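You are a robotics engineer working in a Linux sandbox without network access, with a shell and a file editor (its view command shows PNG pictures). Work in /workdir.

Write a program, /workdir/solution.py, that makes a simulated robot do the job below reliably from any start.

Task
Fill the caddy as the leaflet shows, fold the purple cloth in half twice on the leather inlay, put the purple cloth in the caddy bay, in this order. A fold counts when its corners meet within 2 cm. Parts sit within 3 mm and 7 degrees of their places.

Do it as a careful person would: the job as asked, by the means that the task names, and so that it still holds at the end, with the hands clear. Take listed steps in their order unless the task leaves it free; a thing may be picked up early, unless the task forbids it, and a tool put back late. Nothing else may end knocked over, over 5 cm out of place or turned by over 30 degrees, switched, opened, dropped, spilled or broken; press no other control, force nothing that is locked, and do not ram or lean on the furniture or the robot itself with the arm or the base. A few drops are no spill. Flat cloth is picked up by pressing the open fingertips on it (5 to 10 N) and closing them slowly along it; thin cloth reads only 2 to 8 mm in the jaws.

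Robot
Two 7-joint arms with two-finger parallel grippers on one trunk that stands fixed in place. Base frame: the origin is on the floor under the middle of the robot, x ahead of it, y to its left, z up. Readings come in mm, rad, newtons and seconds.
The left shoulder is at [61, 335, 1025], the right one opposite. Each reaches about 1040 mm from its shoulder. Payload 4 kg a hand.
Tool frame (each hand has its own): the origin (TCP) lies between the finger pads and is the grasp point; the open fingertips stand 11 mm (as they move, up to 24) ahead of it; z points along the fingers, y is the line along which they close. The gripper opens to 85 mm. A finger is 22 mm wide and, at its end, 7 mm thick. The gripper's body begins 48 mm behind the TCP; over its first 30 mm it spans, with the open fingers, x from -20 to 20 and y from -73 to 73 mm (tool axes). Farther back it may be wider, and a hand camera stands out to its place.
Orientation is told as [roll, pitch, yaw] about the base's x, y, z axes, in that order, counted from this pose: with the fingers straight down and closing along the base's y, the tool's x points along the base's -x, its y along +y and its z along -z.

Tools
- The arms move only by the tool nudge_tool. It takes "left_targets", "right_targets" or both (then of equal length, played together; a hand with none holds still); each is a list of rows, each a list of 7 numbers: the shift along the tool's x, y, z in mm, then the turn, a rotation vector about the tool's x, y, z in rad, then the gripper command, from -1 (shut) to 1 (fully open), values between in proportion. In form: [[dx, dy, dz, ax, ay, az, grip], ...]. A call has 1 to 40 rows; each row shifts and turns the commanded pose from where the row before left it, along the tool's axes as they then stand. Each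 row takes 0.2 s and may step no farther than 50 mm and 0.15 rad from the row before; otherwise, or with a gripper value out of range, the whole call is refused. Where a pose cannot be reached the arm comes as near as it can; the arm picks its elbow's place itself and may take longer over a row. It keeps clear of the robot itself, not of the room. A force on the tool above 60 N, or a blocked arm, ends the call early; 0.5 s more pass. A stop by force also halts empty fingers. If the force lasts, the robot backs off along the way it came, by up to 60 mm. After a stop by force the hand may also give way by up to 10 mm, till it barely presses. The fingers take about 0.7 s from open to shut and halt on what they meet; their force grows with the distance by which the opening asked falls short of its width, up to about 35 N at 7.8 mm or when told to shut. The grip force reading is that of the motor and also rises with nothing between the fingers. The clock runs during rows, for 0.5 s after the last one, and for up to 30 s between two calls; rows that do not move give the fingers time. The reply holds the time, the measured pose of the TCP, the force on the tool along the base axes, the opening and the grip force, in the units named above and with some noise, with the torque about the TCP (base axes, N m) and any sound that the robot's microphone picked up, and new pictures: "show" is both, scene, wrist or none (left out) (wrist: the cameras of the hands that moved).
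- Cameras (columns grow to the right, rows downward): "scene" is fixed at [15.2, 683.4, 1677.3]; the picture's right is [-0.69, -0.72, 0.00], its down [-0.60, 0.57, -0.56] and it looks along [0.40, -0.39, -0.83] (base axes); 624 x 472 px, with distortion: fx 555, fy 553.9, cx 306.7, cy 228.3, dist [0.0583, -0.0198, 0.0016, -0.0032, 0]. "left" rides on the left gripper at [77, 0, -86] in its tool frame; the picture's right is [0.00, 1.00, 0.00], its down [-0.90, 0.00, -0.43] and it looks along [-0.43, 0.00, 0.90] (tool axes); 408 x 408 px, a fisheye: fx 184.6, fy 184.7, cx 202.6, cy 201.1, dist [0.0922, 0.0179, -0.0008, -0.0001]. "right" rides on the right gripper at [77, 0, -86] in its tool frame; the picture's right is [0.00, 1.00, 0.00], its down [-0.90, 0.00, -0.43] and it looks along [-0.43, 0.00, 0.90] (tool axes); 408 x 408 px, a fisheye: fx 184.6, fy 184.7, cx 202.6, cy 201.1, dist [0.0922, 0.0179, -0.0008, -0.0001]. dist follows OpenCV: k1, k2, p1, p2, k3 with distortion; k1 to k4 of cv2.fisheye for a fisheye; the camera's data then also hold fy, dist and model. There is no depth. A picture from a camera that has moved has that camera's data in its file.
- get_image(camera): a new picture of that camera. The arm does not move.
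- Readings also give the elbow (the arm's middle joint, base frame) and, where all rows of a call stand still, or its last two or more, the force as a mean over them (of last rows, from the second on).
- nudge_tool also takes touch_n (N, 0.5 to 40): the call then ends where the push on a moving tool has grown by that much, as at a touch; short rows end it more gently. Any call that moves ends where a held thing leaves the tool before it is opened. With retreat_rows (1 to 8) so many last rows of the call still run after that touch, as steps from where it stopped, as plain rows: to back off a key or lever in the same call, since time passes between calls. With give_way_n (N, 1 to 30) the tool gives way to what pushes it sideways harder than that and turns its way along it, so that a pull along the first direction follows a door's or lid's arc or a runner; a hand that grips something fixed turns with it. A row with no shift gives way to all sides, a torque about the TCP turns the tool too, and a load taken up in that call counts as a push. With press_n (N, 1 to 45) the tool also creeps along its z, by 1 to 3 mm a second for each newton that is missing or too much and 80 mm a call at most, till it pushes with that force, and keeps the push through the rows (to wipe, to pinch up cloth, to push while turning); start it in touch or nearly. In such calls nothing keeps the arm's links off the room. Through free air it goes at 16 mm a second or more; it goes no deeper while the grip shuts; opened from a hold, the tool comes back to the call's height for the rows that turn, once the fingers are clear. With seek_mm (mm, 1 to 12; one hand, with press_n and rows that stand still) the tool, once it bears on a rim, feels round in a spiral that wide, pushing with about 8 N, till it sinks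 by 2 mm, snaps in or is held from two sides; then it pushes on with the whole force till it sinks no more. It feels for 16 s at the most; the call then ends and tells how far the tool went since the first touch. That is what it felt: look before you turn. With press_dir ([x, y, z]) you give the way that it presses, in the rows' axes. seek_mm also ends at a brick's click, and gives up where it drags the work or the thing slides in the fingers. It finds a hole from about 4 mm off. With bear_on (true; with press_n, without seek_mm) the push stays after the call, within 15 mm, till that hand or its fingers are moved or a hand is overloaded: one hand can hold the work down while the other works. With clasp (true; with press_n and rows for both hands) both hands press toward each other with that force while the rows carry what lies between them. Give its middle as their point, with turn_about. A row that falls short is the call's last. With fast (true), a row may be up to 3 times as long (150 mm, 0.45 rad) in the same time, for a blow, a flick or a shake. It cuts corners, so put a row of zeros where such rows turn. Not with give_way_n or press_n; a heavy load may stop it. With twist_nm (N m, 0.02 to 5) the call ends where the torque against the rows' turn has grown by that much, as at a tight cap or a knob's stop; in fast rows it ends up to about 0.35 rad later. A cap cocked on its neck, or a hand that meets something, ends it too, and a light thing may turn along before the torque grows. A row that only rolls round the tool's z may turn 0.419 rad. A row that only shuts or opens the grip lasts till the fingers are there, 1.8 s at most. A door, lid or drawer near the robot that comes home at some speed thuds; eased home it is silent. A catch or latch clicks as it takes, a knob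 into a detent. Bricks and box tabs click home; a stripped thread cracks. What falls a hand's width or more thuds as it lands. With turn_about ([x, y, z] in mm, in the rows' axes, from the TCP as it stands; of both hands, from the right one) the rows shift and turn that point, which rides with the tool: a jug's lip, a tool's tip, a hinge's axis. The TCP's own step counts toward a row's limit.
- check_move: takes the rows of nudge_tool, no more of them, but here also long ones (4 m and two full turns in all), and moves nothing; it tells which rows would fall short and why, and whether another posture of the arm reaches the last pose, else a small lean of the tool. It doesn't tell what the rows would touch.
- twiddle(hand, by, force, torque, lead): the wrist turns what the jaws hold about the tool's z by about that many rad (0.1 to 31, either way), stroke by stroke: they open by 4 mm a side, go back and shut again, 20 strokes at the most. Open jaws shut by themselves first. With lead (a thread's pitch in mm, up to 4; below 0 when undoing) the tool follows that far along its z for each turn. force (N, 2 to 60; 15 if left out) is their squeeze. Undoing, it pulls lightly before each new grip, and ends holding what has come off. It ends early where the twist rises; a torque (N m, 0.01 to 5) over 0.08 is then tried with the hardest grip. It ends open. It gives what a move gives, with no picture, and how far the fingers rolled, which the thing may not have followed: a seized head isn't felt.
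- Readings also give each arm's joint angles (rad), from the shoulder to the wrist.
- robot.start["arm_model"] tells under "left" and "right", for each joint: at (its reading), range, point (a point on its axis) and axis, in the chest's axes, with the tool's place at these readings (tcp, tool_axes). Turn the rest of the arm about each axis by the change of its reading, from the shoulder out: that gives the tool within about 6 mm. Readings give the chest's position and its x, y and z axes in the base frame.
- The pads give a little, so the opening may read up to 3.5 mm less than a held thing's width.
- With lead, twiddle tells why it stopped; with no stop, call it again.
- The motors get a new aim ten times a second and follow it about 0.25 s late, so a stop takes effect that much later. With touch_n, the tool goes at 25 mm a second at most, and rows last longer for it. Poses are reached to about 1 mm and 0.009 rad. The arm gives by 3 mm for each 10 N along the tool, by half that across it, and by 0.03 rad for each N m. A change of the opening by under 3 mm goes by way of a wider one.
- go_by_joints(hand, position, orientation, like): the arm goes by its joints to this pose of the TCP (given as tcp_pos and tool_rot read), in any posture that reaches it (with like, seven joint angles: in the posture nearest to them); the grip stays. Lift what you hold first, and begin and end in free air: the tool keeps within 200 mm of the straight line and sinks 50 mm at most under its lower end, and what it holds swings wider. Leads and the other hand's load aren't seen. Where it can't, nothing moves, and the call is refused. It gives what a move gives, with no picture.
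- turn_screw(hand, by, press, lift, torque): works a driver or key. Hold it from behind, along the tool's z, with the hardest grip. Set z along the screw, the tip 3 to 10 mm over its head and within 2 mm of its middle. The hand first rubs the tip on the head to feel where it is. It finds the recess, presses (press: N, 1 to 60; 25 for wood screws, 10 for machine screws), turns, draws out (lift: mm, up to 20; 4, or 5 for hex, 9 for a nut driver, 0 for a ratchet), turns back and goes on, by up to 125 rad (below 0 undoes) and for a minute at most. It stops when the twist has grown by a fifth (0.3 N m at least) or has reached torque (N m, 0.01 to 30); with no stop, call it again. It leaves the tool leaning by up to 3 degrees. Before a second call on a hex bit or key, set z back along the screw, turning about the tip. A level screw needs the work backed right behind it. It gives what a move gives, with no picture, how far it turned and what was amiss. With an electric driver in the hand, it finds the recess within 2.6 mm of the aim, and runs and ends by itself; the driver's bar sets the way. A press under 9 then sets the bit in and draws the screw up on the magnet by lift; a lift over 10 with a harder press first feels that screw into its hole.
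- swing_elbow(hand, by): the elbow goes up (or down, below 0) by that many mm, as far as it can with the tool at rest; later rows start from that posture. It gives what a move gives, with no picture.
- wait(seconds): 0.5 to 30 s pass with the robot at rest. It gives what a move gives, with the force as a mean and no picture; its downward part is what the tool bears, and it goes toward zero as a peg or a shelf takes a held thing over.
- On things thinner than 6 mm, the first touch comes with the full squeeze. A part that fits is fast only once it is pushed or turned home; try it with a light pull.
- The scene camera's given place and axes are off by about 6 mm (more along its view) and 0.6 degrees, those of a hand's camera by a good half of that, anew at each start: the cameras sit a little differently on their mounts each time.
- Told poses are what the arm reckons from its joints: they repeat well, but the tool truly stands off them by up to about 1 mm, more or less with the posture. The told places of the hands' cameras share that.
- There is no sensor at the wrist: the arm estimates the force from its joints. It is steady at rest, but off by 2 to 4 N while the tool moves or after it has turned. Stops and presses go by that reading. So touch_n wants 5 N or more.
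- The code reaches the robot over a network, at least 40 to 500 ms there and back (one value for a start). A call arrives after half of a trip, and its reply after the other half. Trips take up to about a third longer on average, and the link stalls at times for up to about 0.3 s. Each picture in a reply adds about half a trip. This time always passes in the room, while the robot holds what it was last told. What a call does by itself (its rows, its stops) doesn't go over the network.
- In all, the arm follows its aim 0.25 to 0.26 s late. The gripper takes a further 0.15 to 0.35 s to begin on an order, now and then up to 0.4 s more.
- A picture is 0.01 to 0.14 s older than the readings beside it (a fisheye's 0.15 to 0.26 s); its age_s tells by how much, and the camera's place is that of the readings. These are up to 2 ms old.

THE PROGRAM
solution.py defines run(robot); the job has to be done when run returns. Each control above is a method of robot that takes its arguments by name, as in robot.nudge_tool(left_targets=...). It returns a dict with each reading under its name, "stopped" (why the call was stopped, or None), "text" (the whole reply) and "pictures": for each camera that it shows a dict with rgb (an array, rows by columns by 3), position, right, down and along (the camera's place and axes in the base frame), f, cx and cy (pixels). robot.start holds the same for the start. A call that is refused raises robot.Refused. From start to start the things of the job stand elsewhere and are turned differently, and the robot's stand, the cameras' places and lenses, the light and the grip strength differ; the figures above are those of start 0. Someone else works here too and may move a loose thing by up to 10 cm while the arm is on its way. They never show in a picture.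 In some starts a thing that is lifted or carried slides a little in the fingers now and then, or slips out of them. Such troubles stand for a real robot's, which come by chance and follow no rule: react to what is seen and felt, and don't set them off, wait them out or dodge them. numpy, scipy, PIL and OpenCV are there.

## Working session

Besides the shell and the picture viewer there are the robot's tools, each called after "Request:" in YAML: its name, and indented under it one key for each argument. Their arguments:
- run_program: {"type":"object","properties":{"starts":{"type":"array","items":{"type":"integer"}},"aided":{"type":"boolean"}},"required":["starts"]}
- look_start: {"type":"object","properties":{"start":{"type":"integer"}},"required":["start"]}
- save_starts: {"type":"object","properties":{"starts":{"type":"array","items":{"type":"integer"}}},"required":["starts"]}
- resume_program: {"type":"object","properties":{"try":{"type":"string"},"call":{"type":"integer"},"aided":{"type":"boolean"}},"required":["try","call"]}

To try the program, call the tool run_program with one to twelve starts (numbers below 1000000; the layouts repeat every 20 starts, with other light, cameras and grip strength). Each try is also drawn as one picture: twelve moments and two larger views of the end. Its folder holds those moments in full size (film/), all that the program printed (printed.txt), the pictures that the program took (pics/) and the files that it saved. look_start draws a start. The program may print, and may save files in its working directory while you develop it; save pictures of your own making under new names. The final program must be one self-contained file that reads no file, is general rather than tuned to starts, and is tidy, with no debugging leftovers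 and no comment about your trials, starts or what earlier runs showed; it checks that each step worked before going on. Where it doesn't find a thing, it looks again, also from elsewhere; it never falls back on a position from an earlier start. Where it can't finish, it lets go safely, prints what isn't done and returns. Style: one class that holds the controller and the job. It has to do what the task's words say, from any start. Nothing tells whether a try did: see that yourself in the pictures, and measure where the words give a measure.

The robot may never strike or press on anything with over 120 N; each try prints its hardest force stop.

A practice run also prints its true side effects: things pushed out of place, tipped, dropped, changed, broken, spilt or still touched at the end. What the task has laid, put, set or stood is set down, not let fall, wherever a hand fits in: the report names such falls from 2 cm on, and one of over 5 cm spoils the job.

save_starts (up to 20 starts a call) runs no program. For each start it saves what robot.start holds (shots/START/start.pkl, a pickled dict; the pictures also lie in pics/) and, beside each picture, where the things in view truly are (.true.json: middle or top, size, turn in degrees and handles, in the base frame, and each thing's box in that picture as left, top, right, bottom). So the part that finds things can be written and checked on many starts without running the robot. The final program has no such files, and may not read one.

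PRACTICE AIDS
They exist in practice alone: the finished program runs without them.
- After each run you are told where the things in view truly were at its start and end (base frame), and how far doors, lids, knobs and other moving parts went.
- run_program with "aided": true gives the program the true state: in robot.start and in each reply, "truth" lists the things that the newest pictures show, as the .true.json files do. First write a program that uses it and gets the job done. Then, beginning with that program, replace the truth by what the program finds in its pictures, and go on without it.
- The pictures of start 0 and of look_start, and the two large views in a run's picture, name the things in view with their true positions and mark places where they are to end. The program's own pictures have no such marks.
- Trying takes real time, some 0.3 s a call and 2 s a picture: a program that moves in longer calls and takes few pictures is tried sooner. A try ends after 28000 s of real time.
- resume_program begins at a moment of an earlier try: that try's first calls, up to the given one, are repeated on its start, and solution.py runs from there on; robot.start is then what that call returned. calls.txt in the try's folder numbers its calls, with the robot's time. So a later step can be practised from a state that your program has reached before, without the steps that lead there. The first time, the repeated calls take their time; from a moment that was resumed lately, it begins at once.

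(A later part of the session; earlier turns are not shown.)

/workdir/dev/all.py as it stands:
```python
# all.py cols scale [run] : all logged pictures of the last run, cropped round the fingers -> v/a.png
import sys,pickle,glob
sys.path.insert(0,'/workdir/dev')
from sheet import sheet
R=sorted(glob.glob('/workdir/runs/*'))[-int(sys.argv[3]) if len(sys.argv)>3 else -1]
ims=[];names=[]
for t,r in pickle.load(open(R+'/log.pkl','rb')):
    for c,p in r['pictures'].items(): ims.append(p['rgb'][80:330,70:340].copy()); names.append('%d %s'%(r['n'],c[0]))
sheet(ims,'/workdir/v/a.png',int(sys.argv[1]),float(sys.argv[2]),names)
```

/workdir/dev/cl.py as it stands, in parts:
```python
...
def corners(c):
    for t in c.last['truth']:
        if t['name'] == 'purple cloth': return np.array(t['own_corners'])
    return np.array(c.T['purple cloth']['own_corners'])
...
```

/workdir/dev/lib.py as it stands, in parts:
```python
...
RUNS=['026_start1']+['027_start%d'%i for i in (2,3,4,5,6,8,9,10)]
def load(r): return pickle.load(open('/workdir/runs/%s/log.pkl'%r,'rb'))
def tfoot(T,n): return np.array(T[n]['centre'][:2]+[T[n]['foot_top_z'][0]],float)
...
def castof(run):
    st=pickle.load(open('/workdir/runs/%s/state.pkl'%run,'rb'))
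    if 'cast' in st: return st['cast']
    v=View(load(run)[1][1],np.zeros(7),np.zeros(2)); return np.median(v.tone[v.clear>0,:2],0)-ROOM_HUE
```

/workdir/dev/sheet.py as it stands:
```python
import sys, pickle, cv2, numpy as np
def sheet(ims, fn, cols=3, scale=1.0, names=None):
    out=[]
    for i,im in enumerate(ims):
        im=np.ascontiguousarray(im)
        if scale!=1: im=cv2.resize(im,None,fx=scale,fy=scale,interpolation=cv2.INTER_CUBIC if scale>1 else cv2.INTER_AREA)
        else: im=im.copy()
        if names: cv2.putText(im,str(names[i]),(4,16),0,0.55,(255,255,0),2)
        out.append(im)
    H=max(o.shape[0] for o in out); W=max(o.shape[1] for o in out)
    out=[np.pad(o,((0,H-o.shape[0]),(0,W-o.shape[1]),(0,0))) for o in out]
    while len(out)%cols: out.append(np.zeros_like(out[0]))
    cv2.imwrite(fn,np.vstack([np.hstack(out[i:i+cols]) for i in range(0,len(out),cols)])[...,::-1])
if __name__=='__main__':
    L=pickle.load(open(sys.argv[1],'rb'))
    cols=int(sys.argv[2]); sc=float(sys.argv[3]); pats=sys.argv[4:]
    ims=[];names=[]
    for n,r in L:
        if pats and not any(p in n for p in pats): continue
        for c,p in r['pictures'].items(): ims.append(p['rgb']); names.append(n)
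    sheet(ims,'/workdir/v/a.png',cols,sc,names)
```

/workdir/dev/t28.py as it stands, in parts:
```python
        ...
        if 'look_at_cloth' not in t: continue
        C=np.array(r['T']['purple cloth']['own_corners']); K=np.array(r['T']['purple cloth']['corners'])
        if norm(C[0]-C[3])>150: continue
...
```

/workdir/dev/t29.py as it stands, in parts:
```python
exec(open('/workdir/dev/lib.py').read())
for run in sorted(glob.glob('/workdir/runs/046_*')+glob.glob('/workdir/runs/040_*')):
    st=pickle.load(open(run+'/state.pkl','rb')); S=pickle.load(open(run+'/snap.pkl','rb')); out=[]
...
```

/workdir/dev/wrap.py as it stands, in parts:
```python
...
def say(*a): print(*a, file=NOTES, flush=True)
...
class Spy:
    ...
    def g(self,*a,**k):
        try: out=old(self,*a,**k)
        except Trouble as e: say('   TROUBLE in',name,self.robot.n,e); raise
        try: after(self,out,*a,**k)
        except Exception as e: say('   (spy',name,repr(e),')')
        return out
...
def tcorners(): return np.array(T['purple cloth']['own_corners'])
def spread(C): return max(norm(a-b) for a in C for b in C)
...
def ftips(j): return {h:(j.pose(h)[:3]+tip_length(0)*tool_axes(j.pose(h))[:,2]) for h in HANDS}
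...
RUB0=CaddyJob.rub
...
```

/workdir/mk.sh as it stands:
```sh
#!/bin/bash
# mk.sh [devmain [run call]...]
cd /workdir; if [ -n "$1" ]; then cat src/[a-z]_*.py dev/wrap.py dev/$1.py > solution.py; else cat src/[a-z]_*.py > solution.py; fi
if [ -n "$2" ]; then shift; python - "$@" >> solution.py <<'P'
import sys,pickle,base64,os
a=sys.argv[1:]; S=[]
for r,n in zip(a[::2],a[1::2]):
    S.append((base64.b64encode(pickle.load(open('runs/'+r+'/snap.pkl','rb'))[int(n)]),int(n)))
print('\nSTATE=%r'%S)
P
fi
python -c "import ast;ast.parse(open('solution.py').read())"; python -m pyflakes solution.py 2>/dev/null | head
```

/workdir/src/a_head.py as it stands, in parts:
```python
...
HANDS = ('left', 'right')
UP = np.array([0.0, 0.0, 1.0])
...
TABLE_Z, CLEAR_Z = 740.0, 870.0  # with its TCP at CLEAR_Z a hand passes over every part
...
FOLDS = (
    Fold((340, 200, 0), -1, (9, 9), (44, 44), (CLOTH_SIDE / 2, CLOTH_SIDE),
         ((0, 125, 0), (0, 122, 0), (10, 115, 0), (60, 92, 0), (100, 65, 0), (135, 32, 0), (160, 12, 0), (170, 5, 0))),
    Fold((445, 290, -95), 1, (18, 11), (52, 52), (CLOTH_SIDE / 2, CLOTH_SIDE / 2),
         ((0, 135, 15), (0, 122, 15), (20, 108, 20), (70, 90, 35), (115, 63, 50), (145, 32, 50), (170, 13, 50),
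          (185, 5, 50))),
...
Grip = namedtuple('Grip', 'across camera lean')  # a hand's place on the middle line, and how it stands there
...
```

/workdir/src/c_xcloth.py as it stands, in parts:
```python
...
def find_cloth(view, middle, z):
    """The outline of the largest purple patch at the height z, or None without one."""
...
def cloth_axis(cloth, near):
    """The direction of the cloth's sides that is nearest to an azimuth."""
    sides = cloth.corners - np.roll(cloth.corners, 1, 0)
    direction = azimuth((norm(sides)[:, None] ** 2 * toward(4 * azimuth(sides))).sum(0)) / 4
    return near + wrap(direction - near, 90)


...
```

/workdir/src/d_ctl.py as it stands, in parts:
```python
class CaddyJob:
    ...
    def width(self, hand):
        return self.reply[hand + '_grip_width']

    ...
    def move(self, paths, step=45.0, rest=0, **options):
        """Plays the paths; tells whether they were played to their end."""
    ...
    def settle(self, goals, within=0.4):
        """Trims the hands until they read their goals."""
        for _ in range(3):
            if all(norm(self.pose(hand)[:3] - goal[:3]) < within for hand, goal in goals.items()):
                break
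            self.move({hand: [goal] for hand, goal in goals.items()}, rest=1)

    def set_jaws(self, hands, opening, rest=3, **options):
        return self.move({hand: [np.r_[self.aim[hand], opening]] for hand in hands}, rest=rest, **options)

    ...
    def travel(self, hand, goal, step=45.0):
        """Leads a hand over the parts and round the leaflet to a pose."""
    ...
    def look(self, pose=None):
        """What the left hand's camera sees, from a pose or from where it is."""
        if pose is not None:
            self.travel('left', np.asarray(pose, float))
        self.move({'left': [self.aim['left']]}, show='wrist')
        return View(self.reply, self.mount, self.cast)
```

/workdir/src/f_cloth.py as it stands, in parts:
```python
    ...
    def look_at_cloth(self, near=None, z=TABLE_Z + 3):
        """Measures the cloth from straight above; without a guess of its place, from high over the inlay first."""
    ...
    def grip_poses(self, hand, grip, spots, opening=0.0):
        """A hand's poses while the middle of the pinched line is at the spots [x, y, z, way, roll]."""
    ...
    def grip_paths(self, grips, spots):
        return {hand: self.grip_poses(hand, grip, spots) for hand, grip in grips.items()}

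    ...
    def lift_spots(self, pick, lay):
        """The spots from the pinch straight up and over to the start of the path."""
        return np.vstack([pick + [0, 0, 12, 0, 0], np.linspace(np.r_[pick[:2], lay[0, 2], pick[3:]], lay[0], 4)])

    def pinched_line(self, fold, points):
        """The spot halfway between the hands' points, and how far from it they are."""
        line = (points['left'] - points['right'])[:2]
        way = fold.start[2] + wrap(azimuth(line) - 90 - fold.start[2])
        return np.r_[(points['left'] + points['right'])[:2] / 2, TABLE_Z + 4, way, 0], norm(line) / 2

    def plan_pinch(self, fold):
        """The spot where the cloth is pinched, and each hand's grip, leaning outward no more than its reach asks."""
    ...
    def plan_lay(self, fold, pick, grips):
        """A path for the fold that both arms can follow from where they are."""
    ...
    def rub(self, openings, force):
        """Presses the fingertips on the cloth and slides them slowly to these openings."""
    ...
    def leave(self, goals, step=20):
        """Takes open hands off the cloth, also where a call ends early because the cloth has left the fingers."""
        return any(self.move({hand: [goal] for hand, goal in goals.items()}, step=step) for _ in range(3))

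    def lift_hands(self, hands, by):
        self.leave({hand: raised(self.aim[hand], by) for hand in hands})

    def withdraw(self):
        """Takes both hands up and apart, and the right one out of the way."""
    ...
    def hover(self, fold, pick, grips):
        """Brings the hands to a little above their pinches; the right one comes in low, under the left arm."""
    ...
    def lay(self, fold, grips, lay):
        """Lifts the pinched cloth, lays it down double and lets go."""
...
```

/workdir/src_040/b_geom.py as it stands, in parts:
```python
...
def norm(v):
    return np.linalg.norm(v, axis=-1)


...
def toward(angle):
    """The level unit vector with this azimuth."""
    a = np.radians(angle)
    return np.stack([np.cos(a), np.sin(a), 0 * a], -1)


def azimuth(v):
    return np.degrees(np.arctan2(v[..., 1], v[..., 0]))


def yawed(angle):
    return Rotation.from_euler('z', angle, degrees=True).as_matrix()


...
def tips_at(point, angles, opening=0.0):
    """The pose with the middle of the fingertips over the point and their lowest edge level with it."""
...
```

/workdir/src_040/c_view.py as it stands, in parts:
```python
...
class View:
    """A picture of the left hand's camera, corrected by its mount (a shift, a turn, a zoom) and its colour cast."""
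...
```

View /workdir/v/a.png

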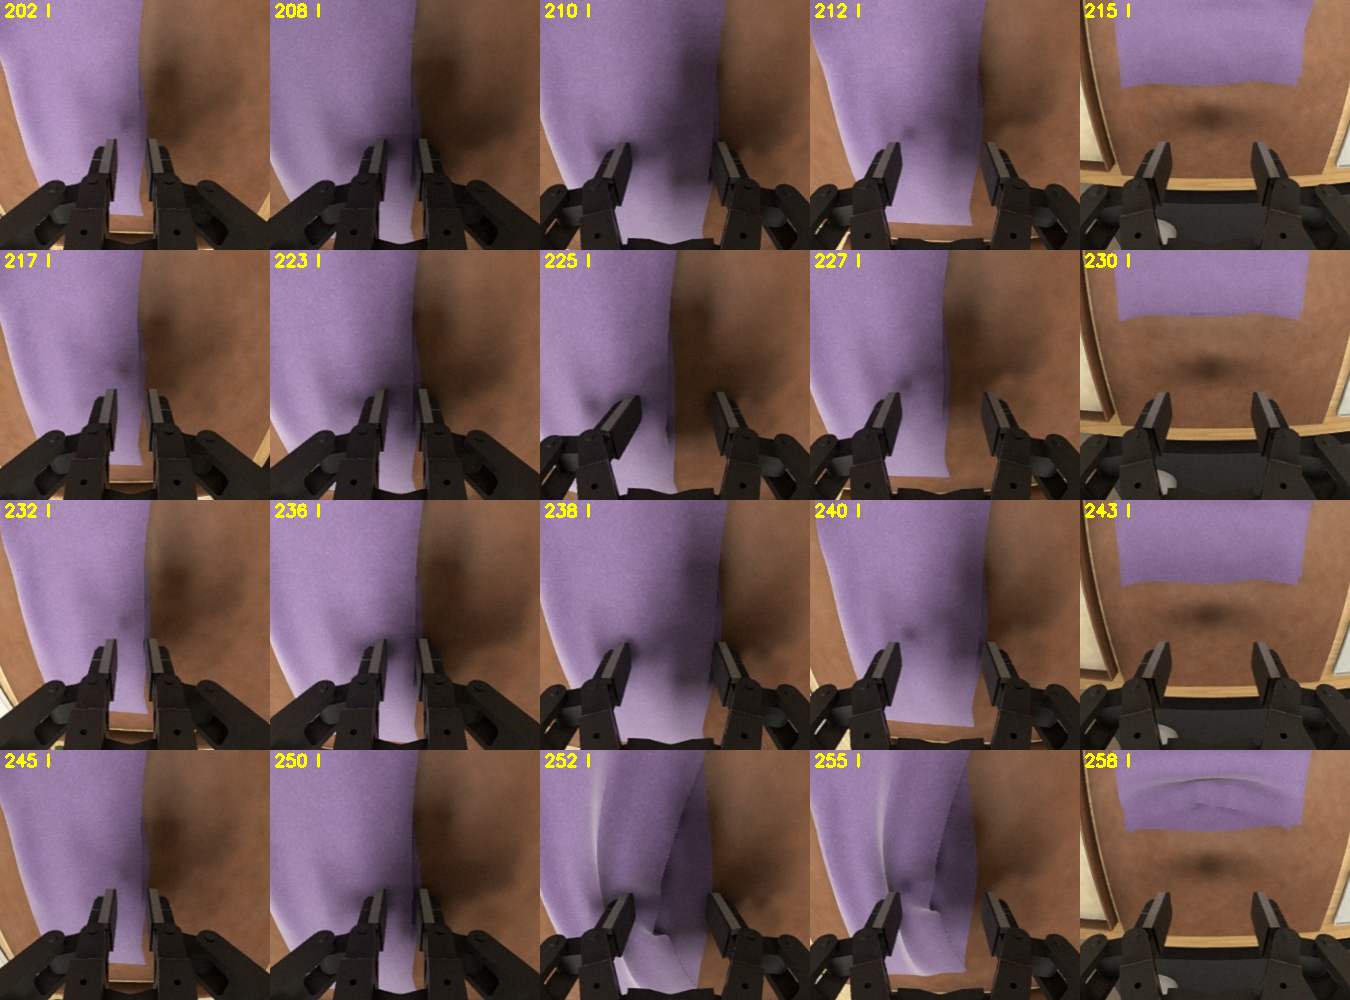

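```bash
cd /workdir && cat > dev/m21.py <<'E'
D,FS,W,IN_L,IN_R,LEAN_L,LEAN_R,FP=12,15,52,18,16,10,5,9
def spread_top(j,d,F,inside=3,W=20,roll=1.5):
    h='left'; way=cloth_axis(j.cloth,0); m=np.r_[j.cloth.corners.mean(0)[:2],TABLE_Z+1]; e=toward(way)
    B=(j.cloth.border-m)@yawed(way); edge=B[(abs(B[:,1])<12)&(B[:,0]<0),0].mean()
    def pose(z,w): return np.r_[tips_at(m+(edge+inside+w/2)*e+z*UP,[way-90,0,roll],w),w]
    j.travel(h,pose(40,W))
    j.move({h:[pose(3,W)]},step=15,rest=1); j.settle({h:pose(3,W)[:6]}); a=j.aim[h]
    j.move({h:[a]*7+[np.r_[a+np.r_[e*s/2,0,0,0],W+s] for s in np.linspace(0,d,int(d/4)+1)]},rest=4,press_n=F)
    j.lift_hands([h],30); j.look(); j.look_at_cloth(m)
def main(j):
    if D: spread_top(j,D,FS)
    fold=FOLDS[1]._replace(openings=(W,W),insets=(IN_L,IN_R))
    def show(tag):
        j.move({h:[j.aim[h]] for h in HANDS},show='wrist')
        C=tcorners()[[0,3,2,1]]; D=(C-ftips(j)['right']*[1,1,0]-[0,0,740])@yawed(azimuth(ftips(j)['left']-ftips(j)['right'])-90)
        say('  ',tag,j.robot.n,'w',j.width('left'),j.width('right'),'c0321 along',D[:,0].round().astype(int),'across',D[:,1].round().astype(int),'z',D[:,2].astype(int),'spread %.0f'%spread(C))
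    pick,grips=j.plan_pinch(fold); j.hover(fold,pick,grips); lay=j.plan_lay(fold,pick,grips); show('start')
    G={h:g._replace(lean=l) for (h,g),l in zip(grips.items(),(LEAN_L,LEAN_R))}
    G={h:j.grip_poses(h,G[h],pick,W)[0] for h in HANDS}
    j.move({h:[g] for h,g in G.items()},step=15,rest=1); j.settle(G)
    j.rub(dict.fromkeys(HANDS,0),FP); show('pinch')
    pick,half=j.pinched_line(fold,ftips(j))
    G={'left':Grip(half-0.5,1,LEAN_L),'right':Grip(0.5-half,1,max(LEAN_R,10))}
    j.move(j.grip_paths(G,j.lift_spots(pick,lay)),step=15,rest=2); show('hang')
    j.move(j.grip_paths(G,lay[1:]),step=15); show('laid')
    j.set_jaws(HANDS,24)
    slant = np.sin(np.radians(lay[-1, 4])) * toward(lay[-1, 3])
    for ahead, up in ((32, 25), (52, 70)):
        spot = lay[-1] + [*(ahead * slant + up * UP), 0, -up * lay[-1, 4] / 250]
        j.leave({hand: poses[0] for hand, poses in j.grip_paths(G, spot).items()}, step=12)
    j.withdraw(); j.look_at_cloth(0.75 * lay[-1] + 0.25 * lay[0])
E
./mk.sh m21 040_start153 184 040_start155 276 040_start152 192 040_start159 200
```

```text
(no output)
```

Request:
resume_program:
  try: "040_start159"
  call: 200
  aided: true

```text
start 159: the program ran to its end; ended at 483 s after 34 calls; force stops 0; side effects: none; picture: runs/064_start159/film.png
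truly, at the start (base frame, mm): silver dip jar middle [360.0, -97.0, 769.0], turned -25.0 degrees; polish bottle middle [574.0, -7.0, 780.0], turned -80.0 degrees; rinse bottle middle [409.0, 58.0, 778.0], turned 100.0 degrees; rouge stick middle [506.0, 36.0, 770.0], turned 169.0 degrees; swab tube middle [417.0, -243.0, 772.0], turned -116.0 degrees; wax stick middle [484.0, -121.0, 774.0], turned 159.0 degrees; dusting brush middle [380.0, -19.0, 776.0], turned 82.0 degrees; purple cloth middle [427.0, 141.0, 740.0], its own corners [[263.0, 223.0, 741.0], [341.0, -14.0, 741.0], [581.0, 62.0, 741.0], [504.0, 298.0, 742.0]], 100% lying open; leather inlay top [420.0, 180.0, 740.0], turned -90.0 degrees; caddy bay top [359.0, 470.0, 745.0], turned -90.0 degrees; grey goods tray middle [415.0, -95.0, 745.0], turned -90.0 degrees; caddy middle [415.0, 470.0, 754.0], turned -90.0 degrees; silver care set leaflet middle [732.0, 180.0, 873.0], turned -85.0 degrees
truly, at the end (base frame, mm): polish bottle middle [541.0, 467.0, 785.0], turned -136.0 degrees; rinse bottle middle [541.0, 408.0, 782.0], turned 103.0 degrees; rouge stick middle [481.0, 537.0, 774.0], turned 168.0 degrees; swab tube middle [481.0, 488.0, 777.0], turned -142.0 degrees; wax stick middle [481.0, 443.0, 775.0], turned 179.0 degrees; dusting brush middle [482.0, 400.0, 781.0], turned 154.0 degrees; purple cloth middle [437.0, 149.0, 746.0], its own corners [[361.0, 207.0, 741.0], [384.0, 193.0, 741.0], [401.0, 217.0, 741.0], [381.0, 218.0, 741.0]], 28% lying open; leather inlay top [420.0, 180.0, 740.0], turned -90.0 degrees; caddy bay top [359.0, 470.0, 745.0], turned -90.0 degrees; grey goods tray middle [415.0, -95.0, 745.0], turned -90.0 degrees; caddy middle [415.0, 470.0, 754.0], turned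 -90.0 degrees; silver care set leaflet middle [732.0, 180.0, 873.0], turned -85.0 degrees
```

```bash
cd /workdir; cat $(ls -d runs/* | tail -1)/notes.txt | cut -c1-260; python dev/all.py 6 1.0
```

```text
cloth 208 size [129 257] strip top-bottom L [ 6 -3 -1] R [13 -6  0] len 249 at [406. 202.]
  lay 214 [445. 290. -95.] lean [10, 10] half 45
   start 215 w 52.1 52.1 c0321 along [-122 -120  128  123] across [-25 -19  10  -3] z [2 1 1 1] spread 253
  rub 220 w [2.7, 2.3]
   pinch 221 w 2.7 2.3 c0321 along [-99 -97 109 101] across [-33 -25   6  -4] z [2 1 1 1] spread 212
   hang 223 w 2.7 2.3 c0321 along [-36 -21  -2  14] across [-31  -9   8  11] z [43 24 18 31] spread 66
   laid 225 w 2.7 2.3 c0321 along [ -94 -106 -108  -83] across [-34 -16   4  -9] z [0 0 0 0] spread 41
   joints right 232 [-1.154, 0.134, -0.646, 1.716, -0.005, 1.164, 0.522]
cloth 234 size [145 141] SPREAD 41 (c3 c0 c1 c2) along [-9  0 16 -7] across [  0 -21   1  20] z [1 1 1 1]
end 234 483.2 elbow 131.0 206
```

View /workdir/v/a.png

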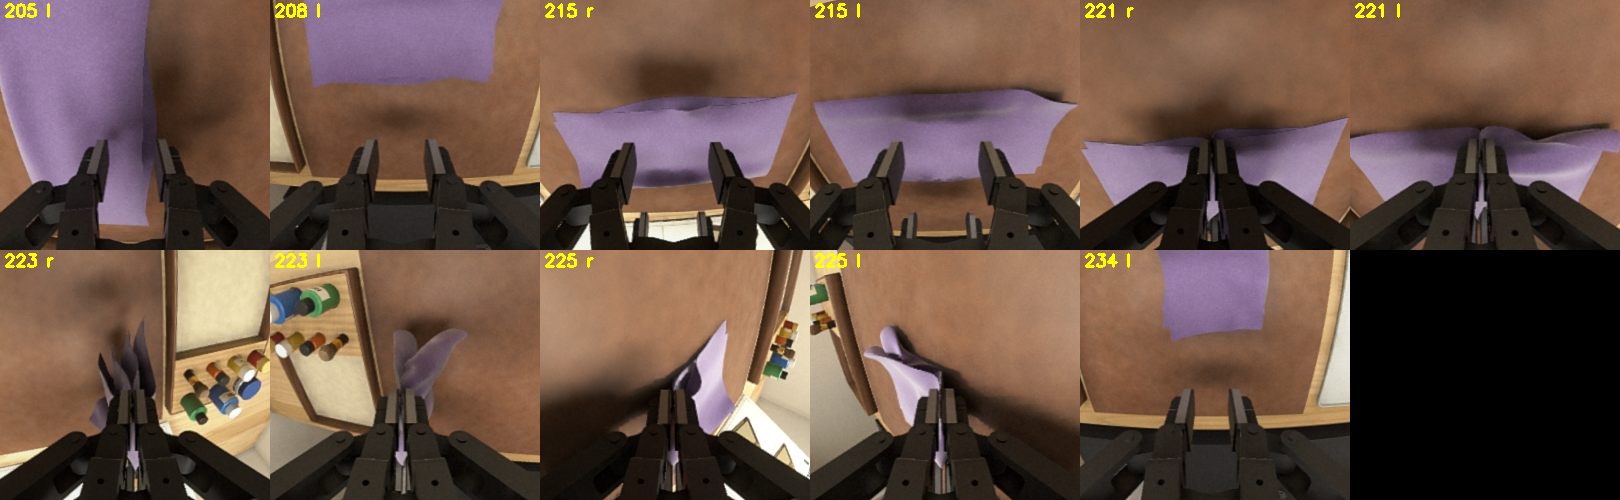

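```bash
cd /workdir && for r in runs/03[0-9]* runs/040*; do echo == $r; grep -E "true|SPREAD|spread|  rub|plan" $r/notes.txt | cut -c1-170 | sed 's/tips.*//' | head -14; done 2>/dev/null | head -150
```

```text
== runs/030_start31
== runs/031_start133
== runs/031_start134
== runs/031_start135
== runs/031_start136
== runs/031_start137
== runs/031_start138
== runs/032_start133
== runs/033_start133
== runs/033_start135
== runs/033_start138
== runs/033_start139
== runs/033_start140
== runs/033_start147
== runs/034_start147
== runs/035_start147
      true [[432, 339, 741], [476, 93, 741], [725, 135, 741], [680, 380, 742]] pairs [249.1 249.9 251.4 252.5 352.1 357. ]
  plan [576.8 231.4 744.   10.    0. ] [(115.9, -1.0, 10.0), (-115.9, -1.0, 20.0)]
  rub 182 {'left': (44, 0), 'right': (44, 0)} w [2.0, 1.6] 
      true [[398, 332, 742], [400, 82, 741], [405, 79, 741], [407, 328, 741]] pairs [  5.8   9.9 246.1 249.  250.  253.1]
      true [[398, 332, 742], [400, 82, 741], [405, 79, 741], [407, 328, 741]] pairs [  5.8   9.9 246.1 249.  250.  253.1]
  plan [453.3 202.4 744.  -94.3   0. ] [(44.7, 1.0, 10.0), (-44.7, 1.0, 30.0)]
== runs/036_start147
== runs/037_start147
      true [[398, 332, 742], [400, 82, 741], [405, 79, 741], [407, 328, 741]] pairs [  5.8   9.9 246.1 249.  250.  253.1]
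  plan [453.3 202.2 744.  -94.3   0. ] [(44.8, 1.0, 10.0), (-44.8, 1.0, 10.0)]
  rub 211 {'left': (60, 0), 'right': (52, 0)} w [2.4, 2.8] 
  rub 212 {'left': (0, 70), 'right': (0, 62)} w [70.4, 62.0] 
      true [[400, 335, 742], [396, 90, 741], [406, 83, 741], [408, 330, 741]] pairs [  9.5  12.2 240.3 245.  247.  252.1]
  plan [454.1 206.7 744.  -95.8   0. ] [(43.9, 1.0, 10.0), (-43.9, 1.0, 10.0)]
  rub 228 {'left': (60, 0), 'right': (52, 0)} w [2.4, 3.2] 
  rub 229 {'left': (0, 70), 'right': (0, 62)} w [70.8, 62.8] 
      true [[400, 329, 742], [390, 109, 741], [406, 91, 741], [411, 331, 741]] pairs [ 11.2  24.1 220.2 223.  238.1 240.1]
  plan [453.5 209.9 744.  -96.5   0. ] [(42.5, 1.0, 10.0), (-42.5, 1.0, 10.0)]
  rub 245 {'left': (60, 0), 'right': (52, 0)} w [2.4, 2.4] 
  rub 246 {'left': (0, 70), 'right': (0, 62)} w [70.4, 62.8] 
      true [[416, 336, 742], [394, 112, 741], [409, 98, 741], [432, 339, 741]] pairs [ 16.3  20.5 225.1 230.2 238.1 242.1]
  plan [ 456.   213.9  744.  -101.     0. ] [(41.2, 1.0, 10.0), (-41.2, 1.0, 10.0)]
== runs/038_start147
  plan [453.3 202.2 744.  -94.3   0. ] [(44.8, 1.0, 10.0), (-44.8, 1.0, 10.0)]
  rub 210 {'left': (60, 0), 'right': (52, 0)} w [3.2, 2.8] 
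== runs/039_start147
  plan [453.3 202.2 744.  -94.3   0. ] [(44.8, 1.0, 10.0), (-44.8, 1.0, 10.0)]
  rub 210 {'left': (60, 0), 'right': (52, 0)} w [2.8, 2.8] 
   pinch w 2.8 2.8 [[-104, -67, -1], [107, -35, -2], [109, -33, -2], [-96, -61, -2]] spread 215 None
   hang w 2.8 2.8 [[-19, -46, -108], [9, -36, -108], [2, -30, -113], [-14, -48, -111]] spread 30 None
   laid w 2.8 2.8 [[-110, -51, -10], [-100, -40, -11], [-110, -29, -11], [-111, -50, -11]] spread 22 None
   open w 24.0 24.0 [[-110, -52, -10], [-100, -41, -11], [-109, -30, -11], [-110, -51, -11]] spread 22 None
   away w 24.0 24.0 [[-151, -51, -79], [-141, -40, -80], [-150, -28, -80], [-151, -50, -80]] spread 22 None
      true [[388, 221, 742], [398, 210, 741], [410, 218, 741], [389, 221, 741]] pairs [ 1.4 14.2 14.4 14.9 21.2 22.2]
  rub 228 {'left': (80, 0)} w [4.0] 
  rub 232 {'left': (0, 80)} w [80.4] 
      true [[412, 585, 748], [415, 586, 746], [431, 587, 747], [420, 594, 746]] pairs [ 3.7  9.4 12.2 13.1 16.1 19.1]
== runs/040_start152
      true [[315, 236, 741], [295, -12, 741], [546, -36, 741], [566, 213, 742]] pairs [248.8 249.8 252.1 252.1 352.2 356.9]
  plan [427.8  96.5 744.   -5.4   0. ] [(115.8, -1.0, 10.0), (-115.8, -1.0, 10.0)]
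  rub 180 {'left': (44, 0), 'right': (44, 0)} w [2.5, 4.0] 
      true [[416, 296, 742], [383, 48, 741], [386, 47, 741], [424, 293, 741]] pairs [  3.2   8.6 248.4 248.9 250.2 250.8]
      true [[416, 296, 742], [383, 48, 741], [386, 47, 741], [424, 293, 741]] pairs [  3.2   8.6 248.4 248.9 250.2 250.8]
  plan [452.7 165.4 744.  -97.6   0. ] [(44.7, 1.0, 10.0), (-44.7, 1.0, 10.0)]
  rub 204 {'left': (60, 0), 'right': (52, 0)} w [10.8, 3.2] 
  rub 205 {'left': (0, 70), 'right': (0, 62)} w [70.9, 61.9] 
      true [[417, 286, 742], [389, 38, 742], [389, 40, 741], [424, 284, 741]] pairs [  2.2   7.3 246.5 247.6 248.5 249.6]
  plan [454.  156.7 744.  -96.4   0. ] [(44.2, 1.0, 10.0), (-44.2, 1.0, 10.0)]
  rub 222 {'left': (60, 0), 'right': (52, 0)} w [11.2, 3.6] 
  rub 223 {'left': (0, 70), 'right': (0, 62)} w [70.9, 62.3] 
      true [[418, 282, 742], [391, 34, 741], [390, 39, 741], [426, 279, 741]] pairs [  5.1   8.6 242.7 244.6 247.5 249.5]
  plan [454.5 152.4 744.  -96.1   0. ] [(43.5, 1.0, 10.0), (-43.5, 1.0, 10.0)]
== runs/040_start153
      true [[444, 259, 741], [439, 10, 741], [692, 3, 741], [696, 252, 742]] pairs [249.  249.1 252.1 253.1 353.  356.4]
  plan [565.5 126.8 744.   -1.3   0. ] [(117.0, -1.0, 10.0), (-117.0, -1.0, 10.0)]
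  rub 173 {'left': (44, 0), 'right': (44, 0)} w [2.0, 2.0] 
      true [[484, 292, 742], [452, 45, 741], [455, 43, 741], [493, 289, 741]] pairs [  3.6   9.5 247.4 248.9 249.1 250.7]
      true [[484, 292, 742], [452, 45, 741], [455, 43, 741], [493, 289, 741]] pairs [  3.6   9.5 247.4 248.9 249.1 250.7]
  plan [521.3 161.2 744.  -97.1   0. ] [(45.6, 1.0, 10.0), (-45.6, 1.0, 10.0)]
  rub 193 {'left': (60, 0), 'right': (52, 0)} w [46.4, 35.2] 
  rub 194 {'left': (0, 70), 'right': (0, 62)} w [70.9, 62.0] 
      true [[489, 287, 742], [459, 41, 742], [460, 43, 741], [497, 286, 741]] pairs [  2.4   8.1 245.7 245.8 247.8 247.9]
  plan [527.7 157.8 744.  -96.6   0. ] [(44.2, 1.0, 10.0), (-44.2, 1.0, 10.0)]
  rub 213 {'left': (60, 0), 'right': (52, 0)} w [2.3, 3.6] 
      true [[404, 205, 743], [405, 205, 741], [407, 211, 742], [424, 212, 742]] pairs [ 2.2  6.4  6.8 17.  20.3 21.2]
  rub 229 {'left': (80, 0)} w [11.6] 
  rub 233 {'left': (0, 80)} w [80.3] 
== runs/040_start155
      true [[443, 409, 741], [439, 160, 741], [692, 153, 741], [696, 402, 742]] pairs [249.  249.  253.1 253.1 353.  357.1]
  plan [565.  277.2 744.   -1.5   0. ] [(116.5, -1.0, 10.0), (-116.5, -1.0, 10.0)]
  rub 264 {'left': (44, 0), 'right': (44, 0)} w [2.8, 2.4] 
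      true [[448, 365, 742], [449, 115, 741], [452, 114, 741], [459, 363, 741]] pairs [  3.2  11.2 248.2 249.1 250.  251. ]
      true [[448, 365, 742], [449, 115, 741], [452, 114, 741], [459, 363, 741]] pairs [  3.2  11.2 248.2 249.1 250.  251. ]
  plan [502.6 240.1 744.  -89.7   0. ] [(45.3, 1.0, 10.0), (-45.3, 1.0, 15.0)]
  rub 288 {'left': (60, 0), 'right': (52, 0)} w [8.8, 4.0] 
  rub 289 {'left': (0, 70), 'right': (0, 62)} w [70.4, 62.0] 
      true [[464, 359, 742], [453, 112, 742], [456, 113, 741], [472, 355, 741]] pairs [  3.3   9.  242.5 243.7 246.1 247.2]
  plan [505.9 233.8 744.  -92.4   0. ] [(44.1, 1.0, 10.0), (-44.1, 1.0, 15.0)]
  rub 306 {'left': (60, 0), 'right': (52, 0)} w [2.4, 2.8] 
      true [[422, 222, 743], [420, 224, 741], [423, 230, 742], [447, 229, 743]] pairs [ 3.5  6.8  8.1 24.  26.  27.5]
  rub 322 {'left': (80, 0)} w [11.2] 
  rub 326 {'left': (0, 80)} w [80.8] 
== runs/040_start159
      true [[263, 223, 741], [341, -14, 741], [581, 62, 741], [504, 298, 742]] pairs [248.2 249.5 251.7 252.4 352.  356.4]
  plan [419.3 137.  744.   17.2   0. ] [(115.8, -1.0, 10.0), (-115.8, -1.0, 10.0)]
  rub 187 {'left': (44, 0), 'right': (44, 0)} w [2.1, 2.1] 
      true [[398, 329, 742], [402, 80, 741], [417, 75, 741], [405, 324, 741]] pairs [  8.7  15.8 244.  249.  249.3 254.7]
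      true [[398, 329, 742], [402, 80, 741], [417, 75, 741], [405, 324, 741]] pairs [  8.7  15.8 244.  249.  249.3 254.7]
  plan [454.7 205.7 744.  -89.    0. ] [(44.6, 1.0, 10.0), (-44.6, 1.0, 10.0)]
  rub 212 {'left': (60, 0), 'right': (52, 0)} w [2.7, 2.3] 
      true [[379, 208, 744], [383, 208, 741], [382, 223, 741], [389, 203, 743]] pairs [ 5.   8.1 11.2 15.  15.6 21.3]
  rub 227 {'left': (80, 0)} w [5.2] 
  rub 231 {'left': (0, 80)} w [84.4] 
      true [[297, 501, 748], [298, 517, 746], [293, 518, 747], [304, 494, 748]] pairs [ 5.2  9.9 16.2 17.5 23.9 26.4]
```

```bash
cd /workdir && cat dev/lib.py; cat > dev/t30.py <<'E'
exec(open('/workdir/dev/lib.py').read())
np.set_printoptions(suppress=True,precision=1,linewidth=220)
for run in sorted(glob.glob('/workdir/runs/046_*'))[:5]:
    st=pickle.load(open(run+'/state.pkl','rb')); L=[(t,r) for t,r in pickle.load(open(run+'/log.pkl','rb')) if 'look_at_cloth' in t]
    flat=[r for t,r in L if norm(np.subtract(*np.array(r['T']['purple cloth']['own_corners'])[[0,3]]))>200 and norm(np.subtract(*np.array(r['T']['purple cloth']['own_corners'])[[0,1]]))>200]
    r=flat[-1]; C=np.array(r['T']['purple cloth']['own_corners']); v=View(r,st['mount'],st['cast']); o=find_cloth(v,C.mean(0),741)
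    way=azimuth(C[2]+C[3]-C[0]-C[1]); B=(o.border-C.mean(0))@yawed(way); print(run[-3:],'true',((C-C.mean(0))@yawed(way))[:,:2].round(1).tolist())
    for nm,ax,sg in (('far ',0,1),('near',0,-1),('left',1,1),('rght',1,-1)):
        print('  ',nm,np.array([B[(abs(B[:,1-ax]-t)<4)&(sg*B[:,ax]>100),ax].mean()-sg*125 for t in range(-115,116,23)]))
E
python dev/t30.py
```

```text
import sys,pickle,glob,os,time
sys.path.insert(0,'/workdir/dev')
exec(''.join(open(f).read() for f in sorted(glob.glob('/workdir/src/[abc]_*.py'))))
from sheet import sheet
np.set_printoptions(suppress=True,precision=2,linewidth=200)
RUNS=['026_start1']+['027_start%d'%i for i in (2,3,4,5,6,8,9,10)]
def load(r): return pickle.load(open('/workdir/runs/%s/log.pkl'%r,'rb'))
def tfoot(T,n): return np.array(T[n]['centre'][:2]+[T[n]['foot_top_z'][0]],float)

import functools
@functools.cache
def castof(run):
    st=pickle.load(open('/workdir/runs/%s/state.pkl'%run,'rb'))
    if 'cast' in st: return st['cast']
    v=View(load(run)[1][1],np.zeros(7),np.zeros(2)); return np.median(v.tone[v.clear>0,:2],0)-ROOM_HUE
201 true [[-127.2, 124.5], [-125.3, -124.5], [127.7, -124.5], [124.8, 124.5]]
   far  [ 2.1  1.6  2.   4.8  6.7  8.   6.4  4.3  1.4  0.5 -0.1]
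   near [2.6 5.1 7.9 7.2 6.6 5.9 6.9 7.7 7.2 4.5 0.3]
   left [-2.  -3.3 -3.5 -3.2 -2.8 -3.9 -5.3 -6.7 -7.  -5.9 -2.8]
   rght [ 0.8  1.4  0.7 -1.3 -3.9 -5.9 -6.4 -4.8 -2.8 -0.5  0.1]
202 true [[-127.3, 124.5], [-125.4, -124.5], [127.8, -124.5], [124.9, 124.5]]
   far  [ 1.2  1.1  1.   4.1  6.4  7.6  6.3  3.6  0.6 -0.2 -1. ]
   near [ 1.1  3.8  6.4  6.6  5.7  4.9  5.3  6.8  5.8  3.6 -0.7]
   left [-1.4 -2.9 -2.9 -2.6 -2.7 -2.9 -5.  -6.3 -6.5 -5.5 -2.1]
   rght [ 0.8  1.6  0.5 -1.3 -3.9 -6.  -6.3 -4.6 -2.6 -0.3  1. ]
203 true [[-127.2, 124.5], [-125.3, -124.5], [127.7, -124.5], [124.8, 124.5]]
   far  [ 3.2  2.6  2.3  5.1  7.4  8.   7.4  4.6  2.1  0.5 -0.1]
   near [ 1.4  4.   6.   6.2  5.6  4.9  4.9  5.5  5.   2.6 -1.6]
   left [-1.1 -2.3 -1.9 -2.2 -1.6 -2.3 -3.9 -5.4 -5.  -3.9 -0.6]
   rght [-0.2  0.4  0.  -2.1 -4.7 -6.  -6.4 -5.3 -2.9 -0.6  0.1]
204 true [[-127.2, 124.7], [-124.4, -124.7], [127.2, -124.7], [124.4, 124.7]]
   far  [-4.6 -1.5  2.2  4.5  7.   8.1  7.2  4.4  1.7  0.8 -0.3]
   near [ 1.2  3.6  6.2  6.1  5.   4.8  5.3  6.1  5.6  2.8 -1.6]
   left [-0.5 -1.7 -2.  -1.3 -1.1 -1.9 -3.1 -4.7 -4.7 -3.1  0.1]
   rght [ 0.6  1.2  0.7 -1.5 -4.2 -5.6 -5.8 -4.5 -2.2 -0.1  1.2]
205 true [[-127.3, 124.6], [-124.8, -124.6], [127.3, -124.1], [124.7, 124.1]]
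   far  [1.8 1.4 1.6 4.5 7.5 8.  7.  4.1 1.7 0.5 0. ]
   near [ 1.   4.   6.2  6.4  5.7  5.2  5.5  6.8  6.7  4.1 -0.3]
   left [-2.  -3.6 -3.5 -3.1 -3.4 -3.9 -5.5 -7.1 -7.7 -6.3 -3.5]
   rght [-0.2  0.3 -0.4 -2.9 -5.5 -7.  -7.6 -6.2 -4.  -1.9 -1. ]
```

```bash
cd /workdir && cat > dev/m22.py <<'E'
AIM,SH,W,IN_L,IN_R,FP=1.3,-1,52,18,11,9
def pinch_points(cloth,fold):
    corners = cloth.corners[(cloth.corners @ toward(cloth_axis(cloth, fold.start[2]) + 90)).argsort()]
    side=corners[:2][(corners[:2]@toward(fold.start[2])).argsort()]
    axes=yawed(azimuth(side[1]-side[0])-AIM); middle=side.mean(0)+SH*axes[:,0]+62*axes[:,1]
    border = (cloth.border - middle) @ axes
    across = border[abs(border[:, 0]) < 22, 1]
    return {hand: middle + (across[s * across > 0].mean() - s * inset) * axes[:, 1] for hand, s, inset in zip(HANDS, (1, -1), fold.insets)}
def main(j):
    fold=FOLDS[1]._replace(openings=(W,W),insets=(IN_L,IN_R))
    def show(tag):
        j.move({h:[j.aim[h]] for h in HANDS},show='wrist')
        C=tcorners()[[0,3,2,1]]; D=(C-ftips(j)['right']*[1,1,0]-[0,0,740])@yawed(azimuth(ftips(j)['left']-ftips(j)['right'])-90)
        say('  ',tag,j.robot.n,'w',j.width('left'),j.width('right'),'c0321 along',D[:,0].round().astype(int),'across',D[:,1].round().astype(int),'z',D[:,2].astype(int),'spread %.0f'%spread(C))
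    pick,G=j.plan_pinch(fold); j.hover(fold,pick,G); lay=j.plan_lay(fold,pick,G); show('start')
    P={h:j.grip_poses(h,G[h],pick,W)[0] for h in HANDS}
    j.move({h:[g] for h,g in P.items()},step=15,rest=1); j.settle(P)
    RUB0(j,dict.fromkeys(HANDS,0),FP); show('pinch')
    pick,half=j.pinched_line(fold,ftips(j))
    G={h:g._replace(across=np.sign(g.across)*(half-0.5)) for h,g in G.items()}
    j.move(j.grip_paths(G,j.lift_spots(pick,lay)),step=15,rest=2); show('hang')
    j.move(j.grip_paths(G,lay[1:]),step=15); show('laid')
    j.set_jaws(HANDS,24)
    slant = np.sin(np.radians(lay[-1, 4])) * toward(lay[-1, 3])
    for ahead, up in ((32, 25), (52, 70)):
        spot = lay[-1] + [*(ahead * slant + up * UP), 0, -up * lay[-1, 4] / 250]
        j.leave({hand: poses[0] for hand, poses in j.grip_paths(G, spot).items()}, step=12)
    j.withdraw(); j.look_at_cloth(0.75 * lay[-1] + 0.25 * lay[0])
E
./mk.sh m22 040_start153 184 040_start155 276 040_start152 192 040_start159 200
cat > dev/nn.sh <<'E'
#!/bin/bash
# notes of the last N runs
for R in $(ls -d /workdir/runs/* | tail -$1); do echo "== ${R##*/}"; grep -vE "joints|^end|^  lay" $R/notes.txt | cut -c1-${2:-170}; done; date
E
chmod +x dev/nn.sh
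```

```text
(no output)
```

Request:
resume_program:
  try: "040_start159"
  call: 200
  aided: true

```text
start 159: the program ran to its end; ended at 462 s after 23 calls; force stops 0; side effects: none; picture: runs/065_start159/film.png
truly, at the start (base frame, mm): silver dip jar middle [360.0, -97.0, 769.0], turned -25.0 degrees; polish bottle middle [574.0, -7.0, 780.0], turned -80.0 degrees; rinse bottle middle [409.0, 58.0, 778.0], turned 100.0 degrees; rouge stick middle [506.0, 36.0, 770.0], turned 169.0 degrees; swab tube middle [417.0, -243.0, 772.0], turned -116.0 degrees; wax stick middle [484.0, -121.0, 774.0], turned 159.0 degrees; dusting brush middle [380.0, -19.0, 776.0], turned 82.0 degrees; purple cloth middle [427.0, 141.0, 740.0], its own corners [[263.0, 223.0, 741.0], [341.0, -14.0, 741.0], [581.0, 62.0, 741.0], [504.0, 298.0, 742.0]], 100% lying open; leather inlay top [420.0, 180.0, 740.0], turned -90.0 degrees; caddy bay top [359.0, 470.0, 745.0], turned -90.0 degrees; grey goods tray middle [415.0, -95.0, 745.0], turned -90.0 degrees; caddy middle [415.0, 470.0, 754.0], turned -90.0 degrees; silver care set leaflet middle [732.0, 180.0, 873.0], turned -85.0 degrees
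truly, at the end (base frame, mm): silver dip jar middle [539.0, 530.0, 770.0], turned -23.0 degrees; polish bottle middle [541.0, 467.0, 785.0], turned -136.0 degrees; rinse bottle middle [541.0, 408.0, 782.0], turned 103.0 degrees; rouge stick middle [481.0, 537.0, 774.0], turned 168.0 degrees; swab tube middle [481.0, 488.0, 777.0], turned -142.0 degrees; wax stick middle [481.0, 443.0, 775.0], turned 179.0 degrees; dusting brush middle [482.0, 400.0, 781.0], turned 154.0 degrees; purple cloth middle [439.0, 149.0, 747.0], its own corners [[380.0, 209.0, 744.0], [385.0, 207.0, 741.0], [387.0, 223.0, 741.0], [392.0, 202.0, 742.0]], 27% lying open; leather inlay top [420.0, 180.0, 740.0], turned -90.0 degrees; caddy bay top [359.0, 470.0, 745.0], turned -90.0 degrees; grey goods tray middle [415.0, -95.0, 745.0], turned -90.0 degrees; caddy middle [415.0, 470.0, 754.0], turned -90.0 degrees; silver care set leaflet middle [732.0, 180.0, 873.0], turned -85.0 degrees
```

Request:
resume_program:
  try: "040_start153"
  call: 184
  aided: true

```text
start 153: the program ran to its end; ended at 430 s after 24 calls; force stops 0; side effects: none; picture: runs/066_start153/film.png
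truly, at the start (base frame, mm): silver dip jar middle [680.0, -125.0, 769.0], turned -64.0 degrees; polish bottle middle [631.0, 55.0, 781.0], turned 125.0 degrees; rinse bottle middle [483.0, -107.0, 781.0], turned -26.0 degrees; rouge stick middle [540.0, 14.0, 770.0], turned -177.0 degrees; swab tube middle [478.0, -269.0, 772.0], turned -116.0 degrees; wax stick middle [524.0, -43.0, 770.0], turned -87.0 degrees; dusting brush middle [588.0, -163.0, 780.0], turned 57.0 degrees; purple cloth middle [572.0, 129.0, 740.0], its own corners [[444.0, 259.0, 741.0], [439.0, 10.0, 741.0], [692.0, 3.0, 741.0], [696.0, 252.0, 742.0]], 100% lying open; leather inlay top [570.0, 130.0, 740.0], turned -90.0 degrees; caddy bay top [508.0, 420.0, 745.0], turned -90.0 degrees; caddy middle [565.0, 420.0, 754.0], turned -90.0 degrees; grey goods tray middle [565.0, -145.0, 745.0], turned -90.0 degrees; silver care set leaflet middle [897.0, 182.0, 873.0], turned -75.0 degrees
truly, at the end (base frame, mm): silver dip jar middle [689.0, 481.0, 770.0], turned -29.0 degrees; polish bottle middle [692.0, 417.0, 785.0], turned 68.0 degrees; rinse bottle middle [691.0, 358.0, 782.0], turned -37.0 degrees; rouge stick middle [630.0, 486.0, 774.0], turned 127.0 degrees; swab tube middle [631.0, 439.0, 777.0], turned -141.0 degrees; wax stick middle [631.0, 393.0, 775.0], turned -56.0 degrees; dusting brush middle [630.0, 350.0, 781.0], turned 26.0 degrees; purple cloth middle [468.0, 147.0, 745.0], its own corners [[405.0, 205.0, 743.0], [424.0, 209.0, 741.0], [424.0, 222.0, 743.0], [413.0, 205.0, 741.0]], 28% lying open; leather inlay top [570.0, 130.0, 740.0], turned -90.0 degrees; caddy bay top [508.0, 420.0, 745.0], turned -90.0 degrees; caddy middle [565.0, 420.0, 754.0], turned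 -90.0 degrees; grey goods tray middle [565.0, -145.0, 745.0], turned -90.0 degrees
```

Request:
resume_program:
  try: "040_start152"
  call: 192
  aided: true

```text
start 152: the program ran to its end; ended at 481 s after 26 calls; force stops 0; side effects: none; picture: runs/067_start152/film.png
truly, at the start (base frame, mm): silver dip jar middle [344.0, 19.0, 766.0], turned -78.0 degrees; polish bottle middle [434.0, -270.0, 780.0], turned -139.0 degrees; rinse bottle middle [335.0, -274.0, 777.0], turned 49.0 degrees; rouge stick middle [345.0, -133.0, 773.0], turned -102.0 degrees; swab tube middle [592.0, -123.0, 772.0], turned 78.0 degrees; wax stick middle [577.0, 53.0, 770.0], turned -25.0 degrees; dusting brush middle [447.0, -137.0, 780.0], turned 149.0 degrees; purple cloth middle [434.0, 98.0, 740.0], its own corners [[315.0, 236.0, 741.0], [295.0, -12.0, 741.0], [546.0, -36.0, 741.0], [566.0, 213.0, 742.0]], 100% lying open; leather inlay top [420.0, 130.0, 740.0], turned -90.0 degrees; caddy bay top [358.0, 420.0, 745.0], turned -90.0 degrees; grey goods tray middle [415.0, -145.0, 745.0], turned -90.0 degrees; caddy middle [415.0, 420.0, 754.0], turned -90.0 degrees; silver care set leaflet middle [738.0, 167.0, 873.0], turned -96.0 degrees
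truly, at the end (base frame, mm): silver dip jar middle [539.0, 480.0, 770.0], turned -73.0 degrees; polish bottle middle [541.0, 417.0, 785.0], turned -177.0 degrees; rinse bottle middle [540.0, 357.0, 782.0], turned 27.0 degrees; rouge stick middle [482.0, 487.0, 774.0], turned -84.0 degrees; swab tube middle [480.0, 439.0, 777.0], turned 27.0 degrees; wax stick middle [481.0, 393.0, 775.0], turned -4.0 degrees; dusting brush middle [480.0, 352.0, 781.0], turned -144.0 degrees; purple cloth middle [441.0, 150.0, 745.0], its own corners [[382.0, 209.0, 742.0], [386.0, 209.0, 741.0], [394.0, 221.0, 741.0], [404.0, 222.0, 742.0]], 28% lying open; leather inlay top [420.0, 130.0, 740.0], turned -90.0 degrees; caddy bay top [358.0, 420.0, 745.0], turned -90.0 degrees; caddy middle [415.0, 420.0, 754.0], turned -90.0 degrees; grey goods tray middle [415.0, -145.0, 745.0], turned -90.0 degrees; silver care set leaflet middle [738.0, 167.0, 873.0], turned -96.0 degrees
```

```bash
cd /workdir && dev/nn.sh 3
```

```text
== 065_start159
   start 207 w 52.1 52.1 c0321 along [-124 -119  130  125] across [-11  -4   6  -9] z [2 1 1 1] spread 255
   pinch 210 w 3.6 2.3 c0321 along [-96 -93  98  96] across [-18 -11   1  -8] z [2 1 1 1] spread 194
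   hang 212 w 3.1 2.3 c0321 along [-38 -24  -2   1] across [-11  -1  -8   5] z [44 43 23 23] spread 47
   laid 214 w 3.1 2.3 c0321 along [-100  -92 -113  -96] across [-14  -1  -9  -8] z [3 2 1 1] spread 23
cloth 223 size [132 138] SPREAD 22 (c3 c0 c1 c2) along [  8   2   3 -13] across [ 7 -6 -1  0] z [2 4 1 1]
== 066_start153
   start 190 w 52.0 52.0 c0321 along [-125 -123  126  124] across [-10   0  -4  -7] z [2 1 1 1] spread 251
   pinch 196 w 3.2 12.3 c0321 along [-96 -93 106 112] across [-13  -4   0   2] z [2 1 1 1] spread 209
   hang 198 w 2.9 12.0 c0321 along [-11  -6  10  14] across [-11  -5   1   8] z [38 37 18 21] spread 35
   laid 200 w 2.9 12.0 c0321 along [ -94  -95 -112  -99] across [-15  -7   3   4] z [3 1 4 1] spread 25
cloth 208 size [134 140] SPREAD 25 (c3 c0 c1 c2) along [  6   7   0 -13] across [ -3 -11   8   6] z [1 3 1 3]
== 067_start152
   start 199 w 52.6 52.6 c0321 along [-124 -122  127  127] across [-11  -3  -2  -5] z [2 1 1 1] spread 251
   pinch 205 w 3.2 4.3 c0321 along [-99 -97 108 110] across [-10  -5   3   0] z [2 1 1 2] spread 209
   hang 207 w 3.2 4.0 c0321 along [-33 -10   4   6] across [ 2 14  2 11] z [32 19 18 22] spread 42
   laid 209 w 2.9 4.0 c0321 along [ -97 -112 -111  -97] across [-9 11  2 -5] z [2 2 2 1] spread 26
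cloth 218 size [131 135] SPREAD 26 (c3 c0 c1 c2) along [-8  7  7 -6] across [12 -9 -5  2] z [2 2 1 1]
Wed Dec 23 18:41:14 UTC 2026
```

```bash
cd /workdir && sed -i 's/^AIM,SH,W,IN_L,IN_R,FP=.*/AIM,SH,W,IN_L,IN_R,FP,LEAN=1.3,1,44,12,-6,9,{"left":10,"right":0}/; s/P={h:j.grip_poses(h,G\[h\],pick,W)/P={h:j.grip_poses(h,G[h]._replace(lean=LEAN[h]),pick,W)/' dev/m22.py && ./mk.sh m22 040_start153 184 040_start155 276 040_start152 192 040_start159 200
```

```text
(no output)
```

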